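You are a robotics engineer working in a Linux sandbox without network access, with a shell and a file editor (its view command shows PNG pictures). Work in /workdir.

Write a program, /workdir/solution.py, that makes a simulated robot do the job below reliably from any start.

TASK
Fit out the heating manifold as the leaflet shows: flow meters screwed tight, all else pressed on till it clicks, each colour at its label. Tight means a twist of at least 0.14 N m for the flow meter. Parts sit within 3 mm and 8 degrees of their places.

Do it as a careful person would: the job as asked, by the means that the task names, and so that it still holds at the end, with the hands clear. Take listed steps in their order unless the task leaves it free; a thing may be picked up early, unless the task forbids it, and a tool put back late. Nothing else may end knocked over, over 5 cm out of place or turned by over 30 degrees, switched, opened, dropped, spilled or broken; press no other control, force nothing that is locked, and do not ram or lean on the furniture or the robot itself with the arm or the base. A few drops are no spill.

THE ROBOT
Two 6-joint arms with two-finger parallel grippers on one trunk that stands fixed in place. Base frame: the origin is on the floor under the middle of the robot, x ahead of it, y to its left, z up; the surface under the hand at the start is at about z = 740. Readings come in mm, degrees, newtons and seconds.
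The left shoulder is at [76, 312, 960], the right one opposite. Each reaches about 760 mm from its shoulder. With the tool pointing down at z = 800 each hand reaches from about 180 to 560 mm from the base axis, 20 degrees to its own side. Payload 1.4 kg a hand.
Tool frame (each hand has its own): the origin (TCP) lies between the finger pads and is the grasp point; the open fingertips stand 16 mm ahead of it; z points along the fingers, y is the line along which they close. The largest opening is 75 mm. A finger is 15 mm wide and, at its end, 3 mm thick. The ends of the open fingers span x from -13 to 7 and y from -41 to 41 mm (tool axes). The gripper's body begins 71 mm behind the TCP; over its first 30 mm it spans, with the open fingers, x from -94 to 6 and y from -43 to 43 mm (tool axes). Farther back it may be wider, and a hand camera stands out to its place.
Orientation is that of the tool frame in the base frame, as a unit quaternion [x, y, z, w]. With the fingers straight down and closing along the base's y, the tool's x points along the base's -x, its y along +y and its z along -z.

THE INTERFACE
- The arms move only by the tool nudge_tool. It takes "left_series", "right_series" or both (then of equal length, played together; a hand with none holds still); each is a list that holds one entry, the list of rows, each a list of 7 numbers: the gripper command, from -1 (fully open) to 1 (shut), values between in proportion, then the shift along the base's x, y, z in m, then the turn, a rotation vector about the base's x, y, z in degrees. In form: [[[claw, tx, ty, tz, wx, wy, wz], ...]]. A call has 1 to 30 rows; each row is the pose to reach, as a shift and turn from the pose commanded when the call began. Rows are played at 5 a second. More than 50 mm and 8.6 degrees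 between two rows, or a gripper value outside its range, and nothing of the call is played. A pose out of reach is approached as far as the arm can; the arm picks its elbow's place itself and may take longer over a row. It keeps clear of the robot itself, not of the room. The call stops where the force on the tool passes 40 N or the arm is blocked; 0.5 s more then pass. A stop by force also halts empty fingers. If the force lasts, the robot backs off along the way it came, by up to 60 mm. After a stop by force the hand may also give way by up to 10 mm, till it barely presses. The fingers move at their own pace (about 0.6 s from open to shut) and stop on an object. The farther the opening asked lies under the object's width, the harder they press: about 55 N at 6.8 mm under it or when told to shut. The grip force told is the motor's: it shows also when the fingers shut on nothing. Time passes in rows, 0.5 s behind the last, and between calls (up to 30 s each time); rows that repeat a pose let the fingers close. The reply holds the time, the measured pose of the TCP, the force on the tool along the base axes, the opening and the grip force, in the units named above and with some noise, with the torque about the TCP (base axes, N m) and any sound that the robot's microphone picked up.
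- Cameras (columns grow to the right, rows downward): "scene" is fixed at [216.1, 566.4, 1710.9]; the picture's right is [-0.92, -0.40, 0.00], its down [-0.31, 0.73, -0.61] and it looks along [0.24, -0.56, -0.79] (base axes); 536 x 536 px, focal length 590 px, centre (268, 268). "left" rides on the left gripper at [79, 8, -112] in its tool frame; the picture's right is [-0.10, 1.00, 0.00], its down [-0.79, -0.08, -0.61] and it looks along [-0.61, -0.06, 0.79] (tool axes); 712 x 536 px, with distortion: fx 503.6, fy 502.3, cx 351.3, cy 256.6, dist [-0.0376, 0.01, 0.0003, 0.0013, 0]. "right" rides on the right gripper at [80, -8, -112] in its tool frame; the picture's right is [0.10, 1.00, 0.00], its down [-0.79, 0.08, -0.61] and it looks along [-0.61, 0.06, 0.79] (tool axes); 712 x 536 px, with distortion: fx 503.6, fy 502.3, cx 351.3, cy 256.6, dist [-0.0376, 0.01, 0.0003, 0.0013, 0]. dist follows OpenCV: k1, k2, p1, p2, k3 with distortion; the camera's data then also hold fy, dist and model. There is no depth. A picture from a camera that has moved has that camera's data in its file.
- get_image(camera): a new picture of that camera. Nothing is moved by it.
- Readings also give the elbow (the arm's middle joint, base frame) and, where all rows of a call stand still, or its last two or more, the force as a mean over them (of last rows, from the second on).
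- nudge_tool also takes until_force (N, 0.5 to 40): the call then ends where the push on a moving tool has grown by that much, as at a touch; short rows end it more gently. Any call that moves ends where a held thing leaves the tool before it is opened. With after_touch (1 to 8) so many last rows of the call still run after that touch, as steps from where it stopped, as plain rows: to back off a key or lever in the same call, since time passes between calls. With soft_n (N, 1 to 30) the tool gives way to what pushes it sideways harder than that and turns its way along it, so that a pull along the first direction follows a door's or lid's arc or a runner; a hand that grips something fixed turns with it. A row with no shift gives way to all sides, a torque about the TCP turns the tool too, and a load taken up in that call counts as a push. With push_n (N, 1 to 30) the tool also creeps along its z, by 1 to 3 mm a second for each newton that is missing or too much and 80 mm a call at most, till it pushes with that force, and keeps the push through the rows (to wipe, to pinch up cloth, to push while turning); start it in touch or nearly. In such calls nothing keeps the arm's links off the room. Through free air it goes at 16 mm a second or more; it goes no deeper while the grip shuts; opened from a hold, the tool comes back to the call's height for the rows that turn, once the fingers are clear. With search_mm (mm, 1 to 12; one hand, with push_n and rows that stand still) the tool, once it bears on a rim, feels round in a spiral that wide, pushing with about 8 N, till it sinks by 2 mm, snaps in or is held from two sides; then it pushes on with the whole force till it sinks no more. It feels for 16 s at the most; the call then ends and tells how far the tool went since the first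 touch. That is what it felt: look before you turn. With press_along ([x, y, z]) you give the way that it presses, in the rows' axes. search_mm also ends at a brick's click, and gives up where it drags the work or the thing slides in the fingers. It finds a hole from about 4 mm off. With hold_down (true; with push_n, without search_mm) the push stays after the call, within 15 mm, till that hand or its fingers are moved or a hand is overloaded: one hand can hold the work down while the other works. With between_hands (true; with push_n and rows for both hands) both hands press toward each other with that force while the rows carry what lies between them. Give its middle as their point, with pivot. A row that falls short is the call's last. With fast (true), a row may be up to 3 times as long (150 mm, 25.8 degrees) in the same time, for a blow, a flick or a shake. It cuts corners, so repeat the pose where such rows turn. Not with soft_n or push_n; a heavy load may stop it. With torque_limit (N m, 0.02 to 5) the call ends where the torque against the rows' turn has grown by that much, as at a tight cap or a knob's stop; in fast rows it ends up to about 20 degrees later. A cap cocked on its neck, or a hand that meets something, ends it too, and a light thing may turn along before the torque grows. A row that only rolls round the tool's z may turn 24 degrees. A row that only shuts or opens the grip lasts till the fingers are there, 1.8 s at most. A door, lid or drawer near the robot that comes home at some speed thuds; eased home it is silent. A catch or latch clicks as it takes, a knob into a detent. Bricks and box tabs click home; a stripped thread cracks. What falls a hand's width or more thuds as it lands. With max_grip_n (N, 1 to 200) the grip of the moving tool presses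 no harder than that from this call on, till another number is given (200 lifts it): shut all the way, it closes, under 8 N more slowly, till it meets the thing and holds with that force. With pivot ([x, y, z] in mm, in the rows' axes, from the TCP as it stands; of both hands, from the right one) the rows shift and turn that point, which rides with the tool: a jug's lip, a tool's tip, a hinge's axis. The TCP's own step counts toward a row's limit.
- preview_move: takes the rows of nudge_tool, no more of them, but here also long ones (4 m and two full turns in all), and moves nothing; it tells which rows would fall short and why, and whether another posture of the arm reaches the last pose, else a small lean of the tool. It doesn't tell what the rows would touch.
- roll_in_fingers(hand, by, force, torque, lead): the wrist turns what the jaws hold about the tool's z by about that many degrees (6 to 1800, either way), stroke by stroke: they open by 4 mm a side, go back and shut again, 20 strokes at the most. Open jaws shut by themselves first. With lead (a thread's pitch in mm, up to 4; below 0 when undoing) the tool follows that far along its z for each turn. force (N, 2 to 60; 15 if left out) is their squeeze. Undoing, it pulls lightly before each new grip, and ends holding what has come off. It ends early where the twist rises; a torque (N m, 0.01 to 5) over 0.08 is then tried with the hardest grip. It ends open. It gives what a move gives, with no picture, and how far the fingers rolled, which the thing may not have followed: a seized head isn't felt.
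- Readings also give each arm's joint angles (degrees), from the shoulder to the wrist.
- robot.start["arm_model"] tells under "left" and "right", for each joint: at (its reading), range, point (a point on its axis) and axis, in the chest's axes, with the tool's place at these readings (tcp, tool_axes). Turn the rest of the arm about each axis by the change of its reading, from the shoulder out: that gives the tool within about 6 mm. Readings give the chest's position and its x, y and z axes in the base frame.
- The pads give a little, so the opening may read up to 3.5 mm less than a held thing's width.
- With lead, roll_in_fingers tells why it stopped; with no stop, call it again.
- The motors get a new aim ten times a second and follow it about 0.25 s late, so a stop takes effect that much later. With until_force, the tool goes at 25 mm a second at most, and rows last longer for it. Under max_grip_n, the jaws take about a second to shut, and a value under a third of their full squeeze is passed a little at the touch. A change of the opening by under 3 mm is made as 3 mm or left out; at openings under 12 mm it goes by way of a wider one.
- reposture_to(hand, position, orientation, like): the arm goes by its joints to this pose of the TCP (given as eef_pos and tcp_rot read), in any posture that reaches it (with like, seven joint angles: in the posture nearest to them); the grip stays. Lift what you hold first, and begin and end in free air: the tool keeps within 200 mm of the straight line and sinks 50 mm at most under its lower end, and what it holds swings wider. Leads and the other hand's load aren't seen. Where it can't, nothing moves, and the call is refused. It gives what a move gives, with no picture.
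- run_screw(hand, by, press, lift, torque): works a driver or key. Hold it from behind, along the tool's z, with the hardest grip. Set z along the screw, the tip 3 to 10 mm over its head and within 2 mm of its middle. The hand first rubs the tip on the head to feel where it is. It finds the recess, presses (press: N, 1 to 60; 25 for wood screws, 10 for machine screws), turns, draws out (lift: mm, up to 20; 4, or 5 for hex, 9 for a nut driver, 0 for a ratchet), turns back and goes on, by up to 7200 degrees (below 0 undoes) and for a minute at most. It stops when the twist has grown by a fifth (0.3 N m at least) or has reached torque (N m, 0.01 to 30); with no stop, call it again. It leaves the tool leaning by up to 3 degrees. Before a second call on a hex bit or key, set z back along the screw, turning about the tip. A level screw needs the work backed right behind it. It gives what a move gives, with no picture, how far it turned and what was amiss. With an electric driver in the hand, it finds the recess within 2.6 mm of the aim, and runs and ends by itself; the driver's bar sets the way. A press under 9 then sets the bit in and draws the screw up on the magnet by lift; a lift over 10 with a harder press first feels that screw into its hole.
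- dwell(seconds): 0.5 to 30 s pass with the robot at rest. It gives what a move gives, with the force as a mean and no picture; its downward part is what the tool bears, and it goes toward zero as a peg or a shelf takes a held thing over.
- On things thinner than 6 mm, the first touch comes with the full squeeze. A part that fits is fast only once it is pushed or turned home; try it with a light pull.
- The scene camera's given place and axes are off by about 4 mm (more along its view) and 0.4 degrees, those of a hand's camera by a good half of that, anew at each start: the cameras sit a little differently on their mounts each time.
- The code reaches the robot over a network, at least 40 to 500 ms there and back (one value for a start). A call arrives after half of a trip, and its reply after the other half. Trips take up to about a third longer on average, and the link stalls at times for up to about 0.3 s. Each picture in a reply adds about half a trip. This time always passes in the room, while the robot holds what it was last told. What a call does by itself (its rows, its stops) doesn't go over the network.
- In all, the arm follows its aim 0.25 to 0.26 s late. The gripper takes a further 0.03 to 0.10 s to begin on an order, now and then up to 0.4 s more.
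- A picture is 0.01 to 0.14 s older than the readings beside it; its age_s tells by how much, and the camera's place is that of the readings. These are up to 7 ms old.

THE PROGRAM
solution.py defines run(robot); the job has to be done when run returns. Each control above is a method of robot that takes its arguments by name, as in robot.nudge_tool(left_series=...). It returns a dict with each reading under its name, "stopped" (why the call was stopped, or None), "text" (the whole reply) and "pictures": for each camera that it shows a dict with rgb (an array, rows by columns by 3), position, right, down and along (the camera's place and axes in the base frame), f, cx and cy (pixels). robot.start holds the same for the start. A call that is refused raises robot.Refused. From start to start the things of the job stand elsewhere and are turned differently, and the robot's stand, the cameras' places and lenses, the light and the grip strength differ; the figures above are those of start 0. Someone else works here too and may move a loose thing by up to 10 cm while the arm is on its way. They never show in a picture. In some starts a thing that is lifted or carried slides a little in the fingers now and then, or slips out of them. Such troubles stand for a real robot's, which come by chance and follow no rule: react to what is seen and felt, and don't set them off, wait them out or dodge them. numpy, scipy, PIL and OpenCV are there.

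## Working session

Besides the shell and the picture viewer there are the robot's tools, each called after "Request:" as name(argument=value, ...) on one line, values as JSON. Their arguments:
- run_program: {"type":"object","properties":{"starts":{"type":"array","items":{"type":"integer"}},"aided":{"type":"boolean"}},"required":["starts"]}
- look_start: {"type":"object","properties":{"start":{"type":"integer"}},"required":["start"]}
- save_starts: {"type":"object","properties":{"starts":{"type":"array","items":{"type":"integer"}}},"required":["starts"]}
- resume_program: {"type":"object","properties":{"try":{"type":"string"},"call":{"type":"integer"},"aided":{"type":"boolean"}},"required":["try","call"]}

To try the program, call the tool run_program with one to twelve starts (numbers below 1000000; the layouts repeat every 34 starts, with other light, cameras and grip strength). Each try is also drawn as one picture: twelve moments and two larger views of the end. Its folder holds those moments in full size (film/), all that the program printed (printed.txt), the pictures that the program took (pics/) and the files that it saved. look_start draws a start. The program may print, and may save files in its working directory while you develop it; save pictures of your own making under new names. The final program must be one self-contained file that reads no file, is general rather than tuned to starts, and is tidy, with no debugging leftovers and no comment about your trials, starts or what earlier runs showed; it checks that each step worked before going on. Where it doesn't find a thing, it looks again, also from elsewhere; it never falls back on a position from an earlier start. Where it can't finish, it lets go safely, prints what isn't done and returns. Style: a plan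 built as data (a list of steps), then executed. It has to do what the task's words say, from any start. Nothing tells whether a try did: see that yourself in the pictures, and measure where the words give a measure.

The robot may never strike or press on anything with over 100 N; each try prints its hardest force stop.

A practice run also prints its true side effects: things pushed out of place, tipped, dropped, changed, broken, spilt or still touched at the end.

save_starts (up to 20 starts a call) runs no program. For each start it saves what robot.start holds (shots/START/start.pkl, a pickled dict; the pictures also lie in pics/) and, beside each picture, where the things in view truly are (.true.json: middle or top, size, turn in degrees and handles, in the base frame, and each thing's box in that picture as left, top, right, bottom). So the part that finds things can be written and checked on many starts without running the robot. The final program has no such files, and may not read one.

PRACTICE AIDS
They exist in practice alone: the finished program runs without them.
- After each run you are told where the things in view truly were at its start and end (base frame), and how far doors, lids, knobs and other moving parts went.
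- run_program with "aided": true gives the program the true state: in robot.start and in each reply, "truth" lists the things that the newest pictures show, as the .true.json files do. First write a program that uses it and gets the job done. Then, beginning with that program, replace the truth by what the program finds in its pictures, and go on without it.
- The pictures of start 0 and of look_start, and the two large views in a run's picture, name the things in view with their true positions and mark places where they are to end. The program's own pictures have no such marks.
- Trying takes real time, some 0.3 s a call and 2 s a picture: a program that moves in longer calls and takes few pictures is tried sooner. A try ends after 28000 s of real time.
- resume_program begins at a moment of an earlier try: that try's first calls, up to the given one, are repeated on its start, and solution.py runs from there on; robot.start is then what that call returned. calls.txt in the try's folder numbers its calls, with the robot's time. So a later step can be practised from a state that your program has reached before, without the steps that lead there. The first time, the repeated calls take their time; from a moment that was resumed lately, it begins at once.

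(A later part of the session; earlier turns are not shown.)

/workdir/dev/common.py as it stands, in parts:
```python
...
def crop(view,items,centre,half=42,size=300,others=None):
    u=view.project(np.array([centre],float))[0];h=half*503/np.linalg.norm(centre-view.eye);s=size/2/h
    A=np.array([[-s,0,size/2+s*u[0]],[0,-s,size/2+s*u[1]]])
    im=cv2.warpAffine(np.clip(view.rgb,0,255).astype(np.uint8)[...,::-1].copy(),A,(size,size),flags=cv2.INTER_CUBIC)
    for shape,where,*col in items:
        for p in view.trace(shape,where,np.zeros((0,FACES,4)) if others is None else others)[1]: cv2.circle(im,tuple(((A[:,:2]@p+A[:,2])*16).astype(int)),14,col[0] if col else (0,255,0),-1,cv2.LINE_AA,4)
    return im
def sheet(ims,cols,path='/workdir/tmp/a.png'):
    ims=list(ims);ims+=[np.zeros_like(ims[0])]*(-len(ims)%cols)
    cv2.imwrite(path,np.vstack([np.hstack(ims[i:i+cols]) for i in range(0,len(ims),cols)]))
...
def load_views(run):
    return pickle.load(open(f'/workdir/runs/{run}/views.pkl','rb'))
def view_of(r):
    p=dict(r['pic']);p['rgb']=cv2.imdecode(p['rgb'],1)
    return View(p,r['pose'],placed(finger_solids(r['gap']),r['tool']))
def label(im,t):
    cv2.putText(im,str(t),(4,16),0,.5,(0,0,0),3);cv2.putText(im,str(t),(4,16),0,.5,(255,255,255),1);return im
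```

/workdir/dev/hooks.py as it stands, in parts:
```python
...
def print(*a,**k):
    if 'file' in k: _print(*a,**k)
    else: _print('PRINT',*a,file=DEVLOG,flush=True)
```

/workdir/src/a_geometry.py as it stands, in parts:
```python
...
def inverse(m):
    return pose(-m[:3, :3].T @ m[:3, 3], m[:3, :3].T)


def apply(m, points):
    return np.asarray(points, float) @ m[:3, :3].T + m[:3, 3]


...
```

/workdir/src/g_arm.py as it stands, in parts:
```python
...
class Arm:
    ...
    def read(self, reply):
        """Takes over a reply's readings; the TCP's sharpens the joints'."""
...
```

```bash
cd /workdir/dev; cat log.sh; ./log.sh 031_start192 818 952 230; echo; ./log.sh 031_start184 860 990 200
```

```text
#!/bin/bash
# compact view of a dev log: log.sh run from to
awk -F'[][]' -v a=$2 -v b=$3 '$2>=a && $2<=b' /workdir/runs/$1/dev.txt | grep -v "\] turn \|DEV $\|\] strip" | sed 's/ F \[.*gap/ gap/; s/ t [0-9.]*//; s/  */ /g' | cut -c1-${4:-150}
[820] DONE press on the red thermometer at the flow bar
[820] CARRY press on the blue wing handle at the return bar blue wing handle [ 111.0 -398.0 740.0] t0 r g55/17 lean 34 -32>135 w -22.4 to [-225.0 120.0] t0
[825] pick 102 blue wing handle [ 0.1 -0.2 -0.8 0.0 0.0 -0.1] 0.86 
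[827] pick 103 blue wing handle [ 0.4 -0.5 0.5 0.0 0.0 -0.0] 1.03 
[830] at [-1.0 -0.1 1.1 0.1 -0.2 -0.1] gap 69.0 grip 0.1
[831] shut [-0.9 -0.1 1.0 0.1 -0.2 -0.1] gap 54.9 grip 59.9
[833] held 104 [ 0.4 0.4 0.3 -0.6 -1.6 -0.6] 0.5 129 tilt 2.05 
[836] >> heard: thud / stopped in row 27 (right hand): the held thing left the tool; the commanded pose is now the measured one
[837] TROUBLE press on the blue wing handle at the return bar the right arm was stopped: stopped in row 27 (right hand): the held thing left the tool; the commanded pose is now the measured one
[849] CARRY press on the blue wing handle at the return bar blue wing handle [-201.0 -104.0 748.0] t90 r g55/19 lean 90 32>135 w -18.2 to [-141.5 61.5] t90
[852] pick 107 blue wing handle [-0.2 -0.1 -0.3 -0.0 0.0 0.3] 1.11 
[854] pick 108 blue wing handle [ 0.1 -0.3 -0.2 0.0 -0.0 -0.2] 1.27 
[856] at [-0.1 0.8 -1.0 0.3 0.4 -0.3] gap 68.7 grip 0.2
[857] shut [-1.3 -0.0 -2.3 0.1 0.6 -0.1] gap 17.4 grip 59.5
[862] TROUBLE press on the blue wing handle at the return bar the fingers do not get hold of the part
[862] CARRY press on the blue wing handle at the return bar blue wing handle [-200.0 -107.0 749.0] t90 r g55/19 lean 90 38>135 w -18.2 to [-141.5 61.5] t90
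[865] pick 110 blue wing handle [ 0.1 -0.3 -0.4 -0.0 0.0 -0.0] 1.07 
[867] pick 111 blue wing handle [-0.1 0.5 -0.5 0.0 -0.0 0.1] 1.28 
[869] at [ 2.9 -0.8 1.4 0.2 -0.6 -0.4] gap 68.4 grip 0.1
[870] shut [ 2.9 -0.6 1.5 0.0 -0.7 -0.4] gap 54.3 grip 59.8
[872] held 112 [-1.1 -0.6 0.1 -1.6 0.7 1.3] 0.69 133 tilt 88.48 
[875] held 113 [ 0.6 -0.5 -0.5 -0.1 -0.2 0.2] 0.53 133 tilt 89.32 
[877] down [-0.6 -2.5 0.8 -0.3 0.3 -0.0] gap 54.3 grip 60.3
[880] CARRY press on the blue wing handle at the return bar blue wing handle [-142.0 59.0 747.0] t90 r g55/19 lean 56 135>45 w -18.3 to [-150.0 70.0] t0
[883] pick 114 blue wing handle [-1.9 -0.3 2.1 0.0 -0.0 1.0] 0.87 
[885] pick 115 blue wing handle [ 1.8 -0.8 0.6 0.0 -0.0 -0.1] 0.91 
[889] at [-0.9 -1.4 -1.0 0.1 -0.1 -0.3] gap 69.3 grip 0.0
[890] shut [-0.9 -1.1 -0.8 0.2 -0.1 -0.2] gap 0.0 grip 45.8
[898] TROUBLE press on the blue wing handle at the return bar the fingers do not get hold of the part
[898] CARRY press on the blue wing handle at the return bar blue wing handle [-124.0 60.0 748.0] t90 r g55/19 lean 82 110>135 w -18.7 to [-141.5 11.5] t90
[903] pick 117 blue wing handle [-1.6 0.4 0.8 -0.0 0.0 -0.5] 0.91 
[905] pick 118 blue wing handle [0.5 0.5 0.2 0.0 0.0 0.6] 0.99 
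[910] at [-0.5 2.9 2.1 0.6 -0.2 -0.3] gap 68.7 grip 0.1
[911] shut [-0.7 2.0 1.3 0.4 -0.1 -0.3] gap 54.6 grip 59.9
[913] held 119 [-0.9 -0.5 0.7 -1.0 -2.2 -0.3] 0.5 134 tilt 90.35 
[916] held 120 [-0.5 -0.2 0.6 0.2 -0.6 0.1] 0.45 134 tilt 89.13 
[918] down [-0.7 -0.3 1.5 -0.3 -0.0 0.0] gap 54.6 grip 60.0
[921] CARRY press on the blue wing handle at the return bar blue wing handle [-142.0 11.0 747.0] t90 r g55/19 lean 56 135>45 w -18.6 to [-150.0 70.0] t0
[924] pick 121 blue wing handle [-2.1 0.8 2.4 0.0 0.0 0.8] 0.9 
[926] pick 122 blue wing handle [ 1.0 -0.5 0.7 -0.0 -0.0 -0.1] 1.04 
[931] at [-1.7 -1.2 -2.4 -0.2 0.4 0.3] gap 69.6 grip 0.0
[932] shut [-1.2 -0.2 -0.8 0.1 0.2 0.3] gap 0.0 grip 46.0
[937] TROUBLE press on the blue wing handle at the return bar the fingers do not get hold of the part
[940] TROUBLE press on the blue wing handle at the return bar no hand can get at the part
[943] TROUBLE press on the blue wing handle at the return bar no hand can get at the part
[946] TROUBLE press on the blue wing handle at the return bar no hand can get at the part
[949] TROUBLE press on the blue wing handle at the return bar no hand can get at the part
[951] real time 2336.99 cpu 767.2

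[861] held 119 [ 0.4 0.2 -1.0 -0.5 -1.0 0.3] 0.76 115 tilt 1.07 
[866] held 120 [ 1.7 -0.9 -0.3 0.2 -0.3 -0.0] 0.69 106 tilt 0.25 
[868] down [-0.7 -0.8 2.8 -0.1 0.2 -0.0] gap 14.1 grip 54.6
[871] CARRY press on the red wing handle at the flow bar red wing handle [-226.0 69.0 740.0] t0 l g14/11 lean 10 -90>-90 w -6.6 to [-50.0 202.5] t0
[876] pick 121 red wing handle [ 0.6 -4.3 0.7 0.0 0.0 -0.6] 1.14 
[878] pick 122 red wing handle None None 
[881] at [ 0.4 -0.2 -0.2 0.2 -0.5 -0.1] gap 28.5 grip 0.1
[882] shut [ 0.5 -0.2 -0.1 0.2 -0.5 -0.1] gap 0.0 grip 37.1
[887] TROUBLE press on the red wing handle at the flow bar the fingers do not get hold of the part
[887] CARRY press on the red wing handle at the flow bar red wing handle [-267.0 27.0 740.0] t0 l g55/17 lean 10 -1>-0 w -20.7 to [-50.0 202.5] t0
[890] pick 124 red wing handle [1.7 2.6 1.1 0.0 0.0 0.1] 1.1 
[892] pick 125 red wing handle [-1.1 -0.1 0.7 -0.0 0.0 -0.0] 1.22 
[893] >> left hand out of reach, approached as far as the arm can: row 4 (row 4: the arm would meet the robot's body; short by 5.0 mm and 0.0 degrees)
[894] TROUBLE press on the red wing handle at the flow bar the left arm was stopped: out of reach
[894] CARRY press on the red wing handle at the flow bar red wing handle [-266.0 29.0 741.0] t0 l g14/11 lean 34 -102>-90 w -23.7 to [-50.0 202.5] t0
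[897] pick 126 red wing handle [ 0.9 5.7 -0.3 0.0 0.0 -3.0] 1.03 
[899] pick 127 red wing handle [-0.3 0.6 0.3 0.0 -0.0 -0.2] 1.12 
[904] at [-0.9 -0.2 0.2 -0.3 -0.3 -0.5] gap 29.1 grip 0.0
[905] shut [ 0.2 -0.0 0.6 -0.4 -0.4 -0.3] gap 14.1 grip 53.9
[907] held 128 [-1.2 0.2 1.2 0.5 0.2 -0.2] 0.62 97 tilt 0.64 
[910] held 129 [-0.8 0.1 -0.3 0.2 0.1 0.1] 0.51 98 tilt 0.9 
[912] held 130 [-0.4 0.2 0.0 0.1 0.0 -0.1] 0.55 100 tilt 0.42 
[917] over [-0.2 -0.9 2.3 -0.4 -0.2 -0.4] gap 14.1 grip 53.7
[918] landed [-0.4 -1.5 0.7 -0.5 -0.1 -0.5] gap 14.1 grip 54.2
[920] held 131 [-0.1 -0.5 0.1 -0.2 0.1 0.3] 0.55 99 tilt 0.65 
[922] over [ 3.2 -0.2 11.4 -0.3 -0.4 0.6] gap 14.1 grip 54.3
[923] landed [0.2 0.2 0.7 0.0 1.1 0.5] gap 14.1 grip 53.0
[925] held 132 [ 0.8 0.0 -0.3 -0.1 -0.0 -0.1] 0.57 97 tilt 0.18 
[927] over [ 1.5 -1.5 6.8 -0.3 -0.4 -0.2] gap 14.1 grip 54.3
[928] landed [-0.1 -1.2 0.4 -0.3 0.3 -0.2] gap 14.1 grip 53.2
[930] held 133 [-0.1 -0.2 0.1 -0.1 0.1 0.2] 0.56 100 tilt 0.41 
[933] over [ 2.7 0.5 12.4 0.1 -0.2 0.6] gap 14.1 grip 53.9
[934] landed [-0.9 0.1 0.3 0.5 1.5 0.4] gap 14.1 grip 53.8
[936] held 134 [-0.3 0.7 -0.0 0.1 0.2 0.0] 0.55 97 tilt 0.3 
[939] over [ 2.3 -4.0 9.3 -1.0 -1.2 -0.7] gap 14.1 grip 53.9
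[940] landed [-0.7 -5.5 0.5 -0.9 -0.2 -0.9] gap 14.1 grip 54.0
[942] held 135 [0.0 0.1 1.2 0.0 0.2 0.0] 0.55 96 tilt 0.34 
[944] over [ 2.8 1.8 11.8 0.6 -0.5 0.3] gap 14.1 grip 53.8
[945] landed [ 0.5 2.2 -8.2 0.9 1.5 0.3] gap 14.1 grip 53.5
[946] pushed 25 [ 0.7 0.7 3.5 0.4 -0.0 0.2] gap 14.1 grip 53.8 None
[947] >> heard: snap
[947] pushed 31 [ 0.6 1.3 2.4 0.5 -0.0 0.2] gap 14.1 grip 54.2 None
[950] DONE press on the red wing handle at the flow bar
[950] CARRY press on the air vent at the return bar air vent [-63.0 418.0 746.0] t0 l g32/33 lean 10 7>-45 w -6.7 to [-185.0 70.0] t0
[953] pick 136 air vent [2.3 1.8 0.5 0.0 0.0 0.0] 0.89 
[955] pick 137 air vent [-0.0 -0.5 0.4 0.0 0.0 0.0] 1.04 
[957] at [-1.5 1.2 -0.2 0.0 0.2 0.3] gap 45.1 grip 0.1
[958] shut [-1.2 0.9 0.0 0.0 0.1 0.4] gap 30.6 grip 53.8
[960] held 138 [ 0.0 -0.0 -0.5 0.0 -0.5 -0.0] 0.65 82 tilt 0.13 
[963] held 139 [ 0.4 0.0 -0.2 -0.1 -0.2 0.0] 0.68 82 tilt 0.37 
[965] down [-0.9 0.5 1.1 0.2 0.2 -0.0] gap 30.6 grip 54.1
[968] CARRY press on the air vent at the return bar air vent [-186.0 70.0 740.0] t0 r g32/39 lean 26 45>15 w -6.7 to [ 50.0 -137.5] t0
[973] pick 140 air vent [-0.2 2.5 1.6 0.0 0.0 0.0] 0.85 
[975] pick 141 air vent [-0.2 0.0 0.1 0.0 0.0 0.0] 1.01 
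[978] at [-0.1 -0.6 -0.5 0.1 -0.1 -0.0] gap 45.1 grip 0.1
[979] shut [-0.9 -0.0 -0.6 0.1 -0.1 0.1] gap 30.6 grip 53.9
[981] held 142 [ 0.3 0.1 0.3 0.4 -0.7 0.0] 0.75 100 tilt 0.43 
[984] held 143 [ 0.0 0.5 0.1 -0.0 -0.0 -0.0] 0.74 100 tilt 0.53 
[986] held 144 [-0.1 0.2 -0.0 -0.1 -0.1 -0.0] 0.71 100 tilt 0.8 
[989] over [-0.6 0.1 0.3 0.2 0.2 0.1] gap 30.6 grip 54.3
[990] landed [ 0.2 0.4 -9.7 0.2 0.8 0.2] gap 30.6 grip 54.0
```

```bash
cd /workdir/dev; cat show.py | head -30; python show.py 031_start192:107,108,109,110,111,112,114,115,116,121,122,123 -s 0.5
```

```text
# python dev/show.py run:idx,idx ... [-s scale] [-n]
from common import *
ims=[];scale=.6;plain='-n' in sys.argv
if '-s' in sys.argv: scale=float(sys.argv[sys.argv.index('-s')+1])
for a in sys.argv[1:]:
    if ':' not in a: continue
    run,idx=a.split(':');V=load_views(run)
    for i in map(int,idx.split(',')):
        r=V[i];v=view_of(r);items=[(KINDS[k].shape,p) for k,c,p,s in r['parts'] if s!='held']
        if r['held']: items.append((KINDS[r['held'][0]].shape,r['tool']@r['held'][1],(255,255,0)))
        items+=[(KINDS[k].shape,p,(255,0,255)) for k,p in r['fits']]
        ims.append(label(draw(v,[] if plain else items,scale),f'{run[-7:]} {i}'))
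sheet(ims,max(1,int(1500/712/scale)))
```

View /workdir/tmp/a.png

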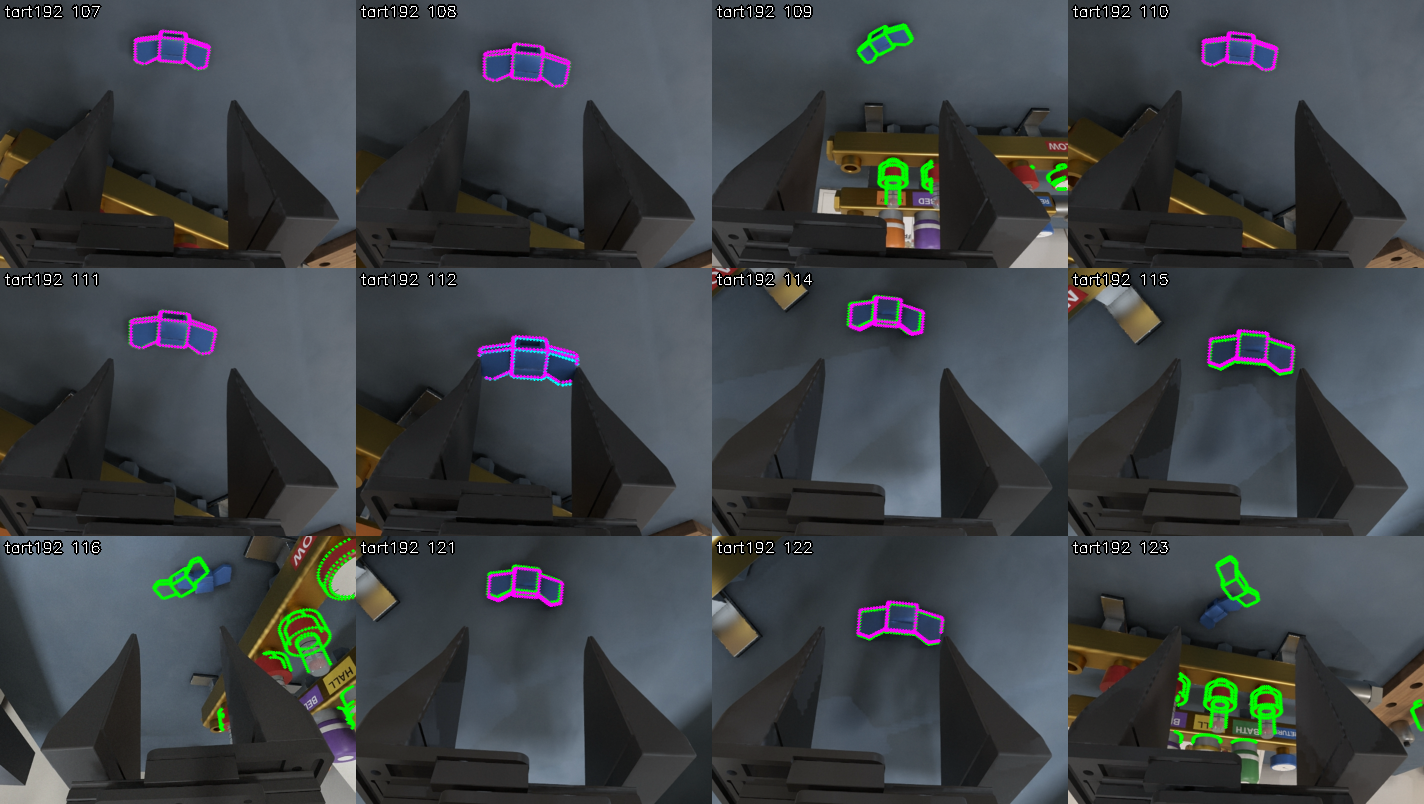

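```bash
cd /workdir/dev; cat > t39.py <<'EOF'
import glob,re,pickle,os
for d in sorted(glob.glob('/workdir/runs/0*')):
    if not os.path.exists(d+'/dev.txt'): continue
    L=open(d+'/dev.txt').read().split('\n');carry=None;n=sum('CARRY' in l for l in L)
    for i,l in enumerate(L):
        if 'CARRY' in l: carry=l
        if '>>' in l and 'left the tool' in l and carry:
            nxt=next((x for x in L[i+1:] if 'CARRY' in x),'')
            f=lambda c:re.sub(r'.*?(circuit \d|the \w+ bar) ','',c)
            m=lambda c:re.sub(r' +',' ',re.sub(r'\.0\b','',f(c)))
            print(d[-12:],l.split()[0],re.search(r'row \d+',l)[0],'|',re.sub(r' lean.* to',' to',m(carry))[:75],'|',m(nxt).split(' lean')[0][-38:])
EOF
python t39.py
```

```text
s/015_start1 [114] row 6 | [-158.5 -326.8 743] r g42/42 lean 38 -17>41 w -10.4 [ 50 27.5 838] | 
s/020_start0 [527] row 5 | [-112.6 -253.8 740.3] r g33/13 lean 18 -5>35 w -4.5 [-50 82.5 813] | [-136.4 -102.7 739.8] r g33/13
027_start115 [385] row 6 | flow meter [ 90 367 747] t0 l g25/21 to [-50 -27.5] t0 | flow meter [151 379 747] t0 l g25/21
s/028_start0 [254] row 5 | orange valve head [ -21 -305 742] t0 r g42/38 to [ 50 -82.5] t0 | alve head [ -66 -288 763] t90 r g42/38
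s/028_start0 [278] row 11 | orange valve head [ -66 -288 763] t90 r g42/38 to [-225 70] t0 | alve head [-188 -198 763] t90 r g42/26
/030_start39 [284] row 24 | flow meter [-19 349 747] t0 l g25/21 to [-185 70] t0 | flow meter [ 47 286 762] t99 l g25/21
/030_start39 [927] row 1 | flow meter [-205 48 757] t99 l g16/40 to [-204 49] t99 | flow meter [-207 49 757] t99 l g16/40
/030_start41 [1002] row 6 | purple valve head [-196 65 761] t90 l g42/42 to [-131.6 51.6] t90 |  valve head [-193 69 764] t90 l g42/42
/030_start41 [1313] row 7 | air vent [-12 361 746] t0 l g32/33 to [-185 70] t0 | flow meter [-45 313 747] t0 l g25/21
/030_start42 [1442] row 30 | orange valve head [-245 -258 764] t90 r g42/42 to [-166.6 51.6] t90 | valve head [-199 189 763] t90 l g42/42
/030_start42 [1487] row 6 | orange valve head [-150 68 740] t0 r g42/42 to [ 50 -82.5] t0 | air vent [ 47 391 747] t0 l g32/39
/030_start42 [2571] row 6 | air vent [ 47 391 747] t0 l g32/39 to [ -50 -137.5] t0 | air vent [ 47 390 747] t0 l g32/39
031_start190 [566] row 5 | lock collar [ 15 -251 739] t0 r g33/13 to [-50 -27.5] t0 | lock collar [ 16 -252 740] t0 r g33/13
031_start192 [643] row 6 | green valve head [ 34 -288 741] t0 r g42/38 to [50 82.5] t0 |  valve head [ 27 -286 741] t0 r g42/38
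031_start192 [836] row 27 | blue wing handle [ 111 -398 740] t0 r g55/17 to [-225 120] t0 | ng handle [-201 -104 748] t90 r g55/19
```

```bash
cd /workdir/dev; for r in ../runs/02[5-9]_* ../runs/030*; do grep -H -A6 -E 'CARRY.*(handle|thermometer) \[.*\] t(37|90|180) ' $r/dev.txt | grep -E 'CARRY.*\] t(37|90|180) |shut|\] at ' | sed -E 's/.*runs.//; s/.dev.txt.//; s/CARRY.*bar //; s/ F \[.*gap/ gap/; s/ grip.*//; s/ +/ /g' | paste -sd' ' | sed -E 's/ (0[0-9]+_start[0-9]+)\[[0-9]+\] (at|shut)/ \2/g; s/ (0[0-9]+_start)/\n\1/g' | sed -E 's/at \[[^]]*\] gap [0-9.]+ //; s/ w .* to \[[^]]*\]//' | cut -c1-170; done | grep .
```

```text
025_start54[770] red wing handle [ -63.0 -417.0 747.0] t90 r g55/19 lean -90 7>45 t90 shut [ 0.6 0.6 0.2 -0.2 -0.5 -0.1] gap 54.2
025_start54[787] red wing handle [-175.0 75.0 747.0] t90 l g55/19 lean 56 -135>-45 t0 shut [-0.7 1.9 0.4 -0.7 3.6 0.9] gap 54.6
025_start82[789] red wing handle [ -66.0 -302.0 746.0] t90 r g55/19 lean 90 -24>135 t90 at [13.0 -5.6 6.3 -1.5 -3.9 -0.5] gap 68.8
025_start82[804] red wing handle [ -66.0 -300.0 747.0] t90 r g55/9 lean 104 -20>135 t90 shut [ 0.3 1.1 2.0 0.0 -0.7 0.2] gap 53.6
025_start82[827] red wing handle [-218.0 70.0 747.0] t90 l g55/19 lean -90 -45>-45 t90 shut [-0.2 0.5 0.0 -0.0 0.2 0.0] gap 54.3
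025_start82[846] red wing handle [-179.0 62.0 747.0] t90 r g55/19 lean 56 135>45 t0
025_start82[849] red wing handle [-181.0 64.0 749.0] t90 l g55/9 lean -38 -44>-135 t0
025_start82[854] red wing handle [-176.0 62.0 748.0] t90 l g55/19 lean -90 -43>-45 t90 shut [2.2 0.1 0.5 0.0 0.0 0.1] gap 54.3
025_start82[871] red wing handle [-180.0 62.0 747.0] t90 l g55/19 lean -90 -45>-45 t90 shut [ 1.7 -0.7 1.0 -0.0 0.0 -0.0] gap 54.3
025_start82[888] red wing handle [-178.0 60.0 747.0] t90 l g55/19 lean -90 -45>-45 t90 shut [ 0.2 -0.0 0.2 -0.2 0.3 0.1] gap 54.3
025_start82[905] red wing handle [-180.0 63.0 747.0] t90 l g55/19 lean -90 -45>-45 t90 shut [ 0.8 -0.9 0.2 -0.1 -0.2 -0.2] gap 54.3
025_start82[922] red wing handle [-180.0 62.0 747.0] t90 l g55/19 lean -90 -45>-45 t90 shut [ 0.3 -1.0 -1.0 0.1 0.1 0.1] gap 54.3
025_start82[939] red wing handle [-180.0 64.0 747.0] t90 l g55/19 lean -90 -45>-45 t90 shut [ 1.8 -0.0 0.5 -0.2 -0.2 -0.0] gap 54.3
025_start82[956] red wing handle [-177.0 64.0 747.0] t90 l g55/19 lean -90 -45>-45 t90 shut [ 2.1 -0.8 1.4 -0.4 -0.2 0.0] gap 54.3
025_start82[973] red wing handle [-178.0 64.0 747.0] t90 l g55/19 lean -90 -45>-45 t90 shut [ 0.1 0.5 -1.1 0.0 0.4 0.2] gap 54.3
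025_start82[990] red wing handle [-178.0 65.0 747.0] t90 l g55/19 lean -72 -45>-45 t90 shut [-0.7 0.8 -0.7 -0.4 -0.3 0.3] gap 54.7
025_start82[1009] red wing handle [-179.0 60.0 747.0] t90 l g55/19 lean -72 -45>-45 t90 shut [ 0.6 1.8 -0.9 -0.4 -0.1 0.5] gap 54.3
025_start82[1028] red wing handle [-180.0 62.0 747.0] t90 l g55/19 lean -72 -45>-45 t90 shut [ 0.8 1.4 0.1 -0.2 -0.4 0.2] gap 54.3
025_start82[1045] red wing handle [-181.0 61.0 747.0] t90 l g55/19 lean -72 -45>-45 t90 shut [-0.3 1.7 -0.2 -0.1 -0.1 0.4] gap 54.3
025_start82[1062] red wing handle [-179.0 62.0 747.0] t90 l g55/19 lean -72 -45>-45 t90 shut [-0.0 1.2 0.8 -0.4 0.1 0.3] gap 54.7
025_start82[1080] red wing handle [-179.0 62.0 747.0] t90 l g55/19 lean -72 -45>-45 t90 shut [-0.1 0.6 0.8 -0.2 -0.3 -0.0] gap 54.3
025_start82[1097] red wing handle [-179.0 62.0 747.0] t90 l g55/19 lean -72 -45>-45 t90 shut [-1.3 1.3 -1.3 0.1 -0.1 0.0] gap 54.7
025_start82[1115] red wing handle [-179.0 62.0 747.0] t90 l g55/19 lean -72 -45>-45 t90 shut [-0.5 0.2 0.4 -0.2 -0.2 -0.0] gap 54.3
025_start90[833] red wing handle [-232.0 55.0 763.0] t180 r g14/11 lean -178 87>45 t180
028_start1[441] red thermometer [-68.0 241.0 764.0] t180 l g40/15 lean -130 -23>45 t90 shut [-0.3 1.1 0.6 0.6 -0.5 0.2] gap 38.7
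028_start1[462] red thermometer [-216.0 77.0 760.0] t90 r g40/20 lean -42 45>127 t0
028_start1[467] red thermometer [-216.0 77.0 760.0] t90 r g40/20 lean -90 45>45 t90 shut [ 0.0 0.6 0.8 0.2 -0.1 -0.0] gap 38.4
028_start1[485] red thermometer [-178.0 79.0 760.0] t90 r g40/20 lean -34 45>-22 t0 shut [-1.1 -0.6 -1.3 0.3 -0.0 0.4] gap 39.0
028_start1[559] red wing handle [ -52.0 -388.0 753.0] t90 r g55/9 lean 50 -137>45 t0
028_start1[563] red wing handle [ -51.0 -393.0 750.0] t90 r g55/19 lean -38 42>-45 t0
028_start1[567] red wing handle [ -49.0 -391.0 748.0] t90 r g55/19 lean 54 -138>45 t0 shut [-0.8 0.2 0.9 -0.3 -0.1 0.2] gap 54.4
```

```bash
cd /workdir/dev; cat > t40.py <<'EOF'
from common import *
ims=[]
for run,i in (('031_start192',104),('031_start192',112),('031_start192',119),('031_start192',113),('031_start192',122),('031_start192',123)):
    r=load_views(run)[i];v=view_of(r);c=apply(r['tool'],(0,0,15)) if r['held'] else [p for k,c,p,s in r['parts'] if k=='wing handle' and c=='blue'][0][:3,3]
    ims.append(label(crop(v,[],c,48,460),i))
    if r['held']: print(i,r['held'][1][:3,3].round(1),inverse(r['held'][1])[:3,3],apply(r['fits'][-1][1],(0,0,0))-apply(r['tool'],(0,0,17)))
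sheet(ims,3)
EOF
python t40.py; cat ../src/a_geometry.py | sed -n 1,182p
```

```text
104 [ 9.50  0.00 21.90] [-4.34  0.08 23.46] [-3.75  2.86 -9.09]
112 [17.00  0.00 13.70] [-13.51   0.01  17.11] [-13.84 -11.82   2.90]
119 [16.90  0.00 16.10] [-13.46   0.06  19.01] [  6.34 -16.10   4.79]
113 [18.10 -0.60 13.60] [-13.62  -0.18  18.07] [ 12.96 -11.89   2.71]
"""Fits out the heating manifold as its leaflet shows.

Lengths are in mm, angles in degrees, forces in N and torques in N m.  A pose
is a 4 x 4 matrix.  The "world" is the base frame as the hand cameras find it.
"""
import itertools
from collections import Counter
from contextlib import suppress
from dataclasses import dataclass
from functools import cached_property, lru_cache, partial

import cv2
import numpy as np
from scipy.optimize import least_squares, linear_sum_assignment
from scipy.spatial import ConvexHull
from scipy.spatial.transform import Rotation

TABLE = 740.0
UP = np.array([0.0, 0.0, 1.0])


class Trouble(Exception):
    """Something did not go as planned."""


# ---------------------------------------------------------------- geometry

def spin(axis, angle):
    """Rotation matrix about the x (0), y (1) or z (2) axis."""
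    c, s = np.cos(np.radians(angle)), np.sin(np.radians(angle))
    i, j = (axis + 1) % 3, (axis + 2) % 3
    m = np.eye(3)
    m[i, i], m[i, j], m[j, i], m[j, j] = c, -s, s, c
    return m


def pose(position=(0, 0, 0), rotation=None):
    m = np.eye(4)
    m[:3, 3] = position
    if rotation is not None:
        m[:3, :3] = rotation
    return m


def inverse(m):
    return pose(-m[:3, :3].T @ m[:3, 3], m[:3, :3].T)


def apply(m, points):
    return np.asarray(points, float) @ m[:3, :3].T + m[:3, 3]


def shifted(m, shift):
    return pose(m[:3, 3] + shift, m[:3, :3])


def raised(m, height):
    return shifted(m, height * UP)


def backed(m, by):
    return shifted(m, -by * m[:3, 2])


def turn_matrix(turn):
    return cv2.Rodrigues(np.radians(np.asarray(turn, float)))[0]


def turn_vector(rotation):
    return Rotation.from_matrix(rotation).as_rotvec(degrees=True)


def moved(m, step):
    """The pose shifted by step[:3] and turned about its origin by step[3:]."""
    return pose(m[:3, 3] + step[:3], turn_matrix(step[3:6]) @ m[:3, :3])


def step_between(a, b):
    """The step for which moved(a, step) is b."""
    return np.r_[b[:3, 3] - a[:3, 3], turn_vector(b[:3, :3] @ a[:3, :3].T)]


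def upright(position, yaw=0.0):
    return pose(position, spin(2, yaw))


def yaw_of(m):
    return np.degrees(np.arctan2(m[1, 0], m[0, 0]))


def tilt_of(m):
    return np.degrees(np.arccos(np.clip(m[2, 2], -1, 1)))


def stands(m):
    return tilt_of(m) < 15


def lies(m):
    return 15 <= tilt_of(m) < 165


def heading(m):
    """The yaw of a pose whose y axis is level, however it is pitched."""
    return np.degrees(np.arctan2(-m[0, 1], m[1, 1]))


def wrap(angle, period=360.0):
    return (angle + period / 2) % period - period / 2


def unit(v):
    return v / (np.linalg.norm(v, axis=-1, keepdims=True) + 1e-12)


def outside(point, low, high):
    """How far a point lies from the box with these corners."""
    return np.linalg.norm(point - np.clip(point, low, high))


def hand_axes(yaw, lean):
    """Tool axes: fingers down, closing level, tips leaning ahead along yaw."""
    return spin(2, yaw) @ spin(1, 180 - lean)


def ring(radius, z, count):
    a = np.arange(count) * 2 * np.pi / count
    return np.c_[radius * np.cos(a), radius * np.sin(a), np.full(count, z)]


def grid(xs, ys, zs):
    return np.stack(np.meshgrid(xs, ys, zs), -1).reshape(-1, 3).astype(float)


FACES = 18


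def solid(corners):
    """A convex solid, as FACES half-spaces: rows (n, d) with n.x + d <= 0."""
    planes = ConvexHull(np.asarray(corners, float)).equations
    planes = planes[np.unique(planes.round(4), axis=0, return_index=True)[1]]
    return np.resize(planes, (FACES, 4))


def block(xs, ys, zs):
    return solid(list(itertools.product(xs, ys, zs)))


def frustum(r0, z0, r1, z1):
    return solid(np.r_[ring(r0, z0, FACES - 2), ring(r1, z1, FACES - 2)])


def placed(solids, m):
    return np.asarray(solids) @ inverse(m)


def heights_over(solids, points):
    """Signed distance of each point from each face: solids x faces x points."""
    return solids[..., :3] @ points.T + solids[..., 3:]


def clearance(solids, points, enough=30.0):
    """About the least distance between the points and the solids, up to enough."""
    middle = points.mean(0, keepdims=True)
    reach = np.linalg.norm(points - middle, axis=1).max()
    near = solids[heights_over(solids, middle).max(1)[:, 0] < reach + enough]
    return heights_over(near, points).max(1).min(initial=enough)


def hidden(solids, points, eye, swell=-0.3):
    """Which points lie behind one of the solids, as seen from the eye."""
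    if not len(points):
        return np.zeros(0, bool)
    there = heights_over(solids, eye[None]) - swell
    box = np.array(list(itertools.product(*zip(points.min(0), points.max(0)))))
    between = ~((there > 0) & (heights_over(solids, box) > swell)).all(2).any(1)
    here, there = heights_over(solids[between], points) - swell, there[between]
    crossing = here / (here - there + 1e-9)
    enter = np.where(here > 0, np.where(there > 0, 2.0, crossing), 0.0).max(1)
    leave = np.where((there > 0) & (here <= 0), crossing, 1.0).min(1)
    return (enter < leave).any(0)
```

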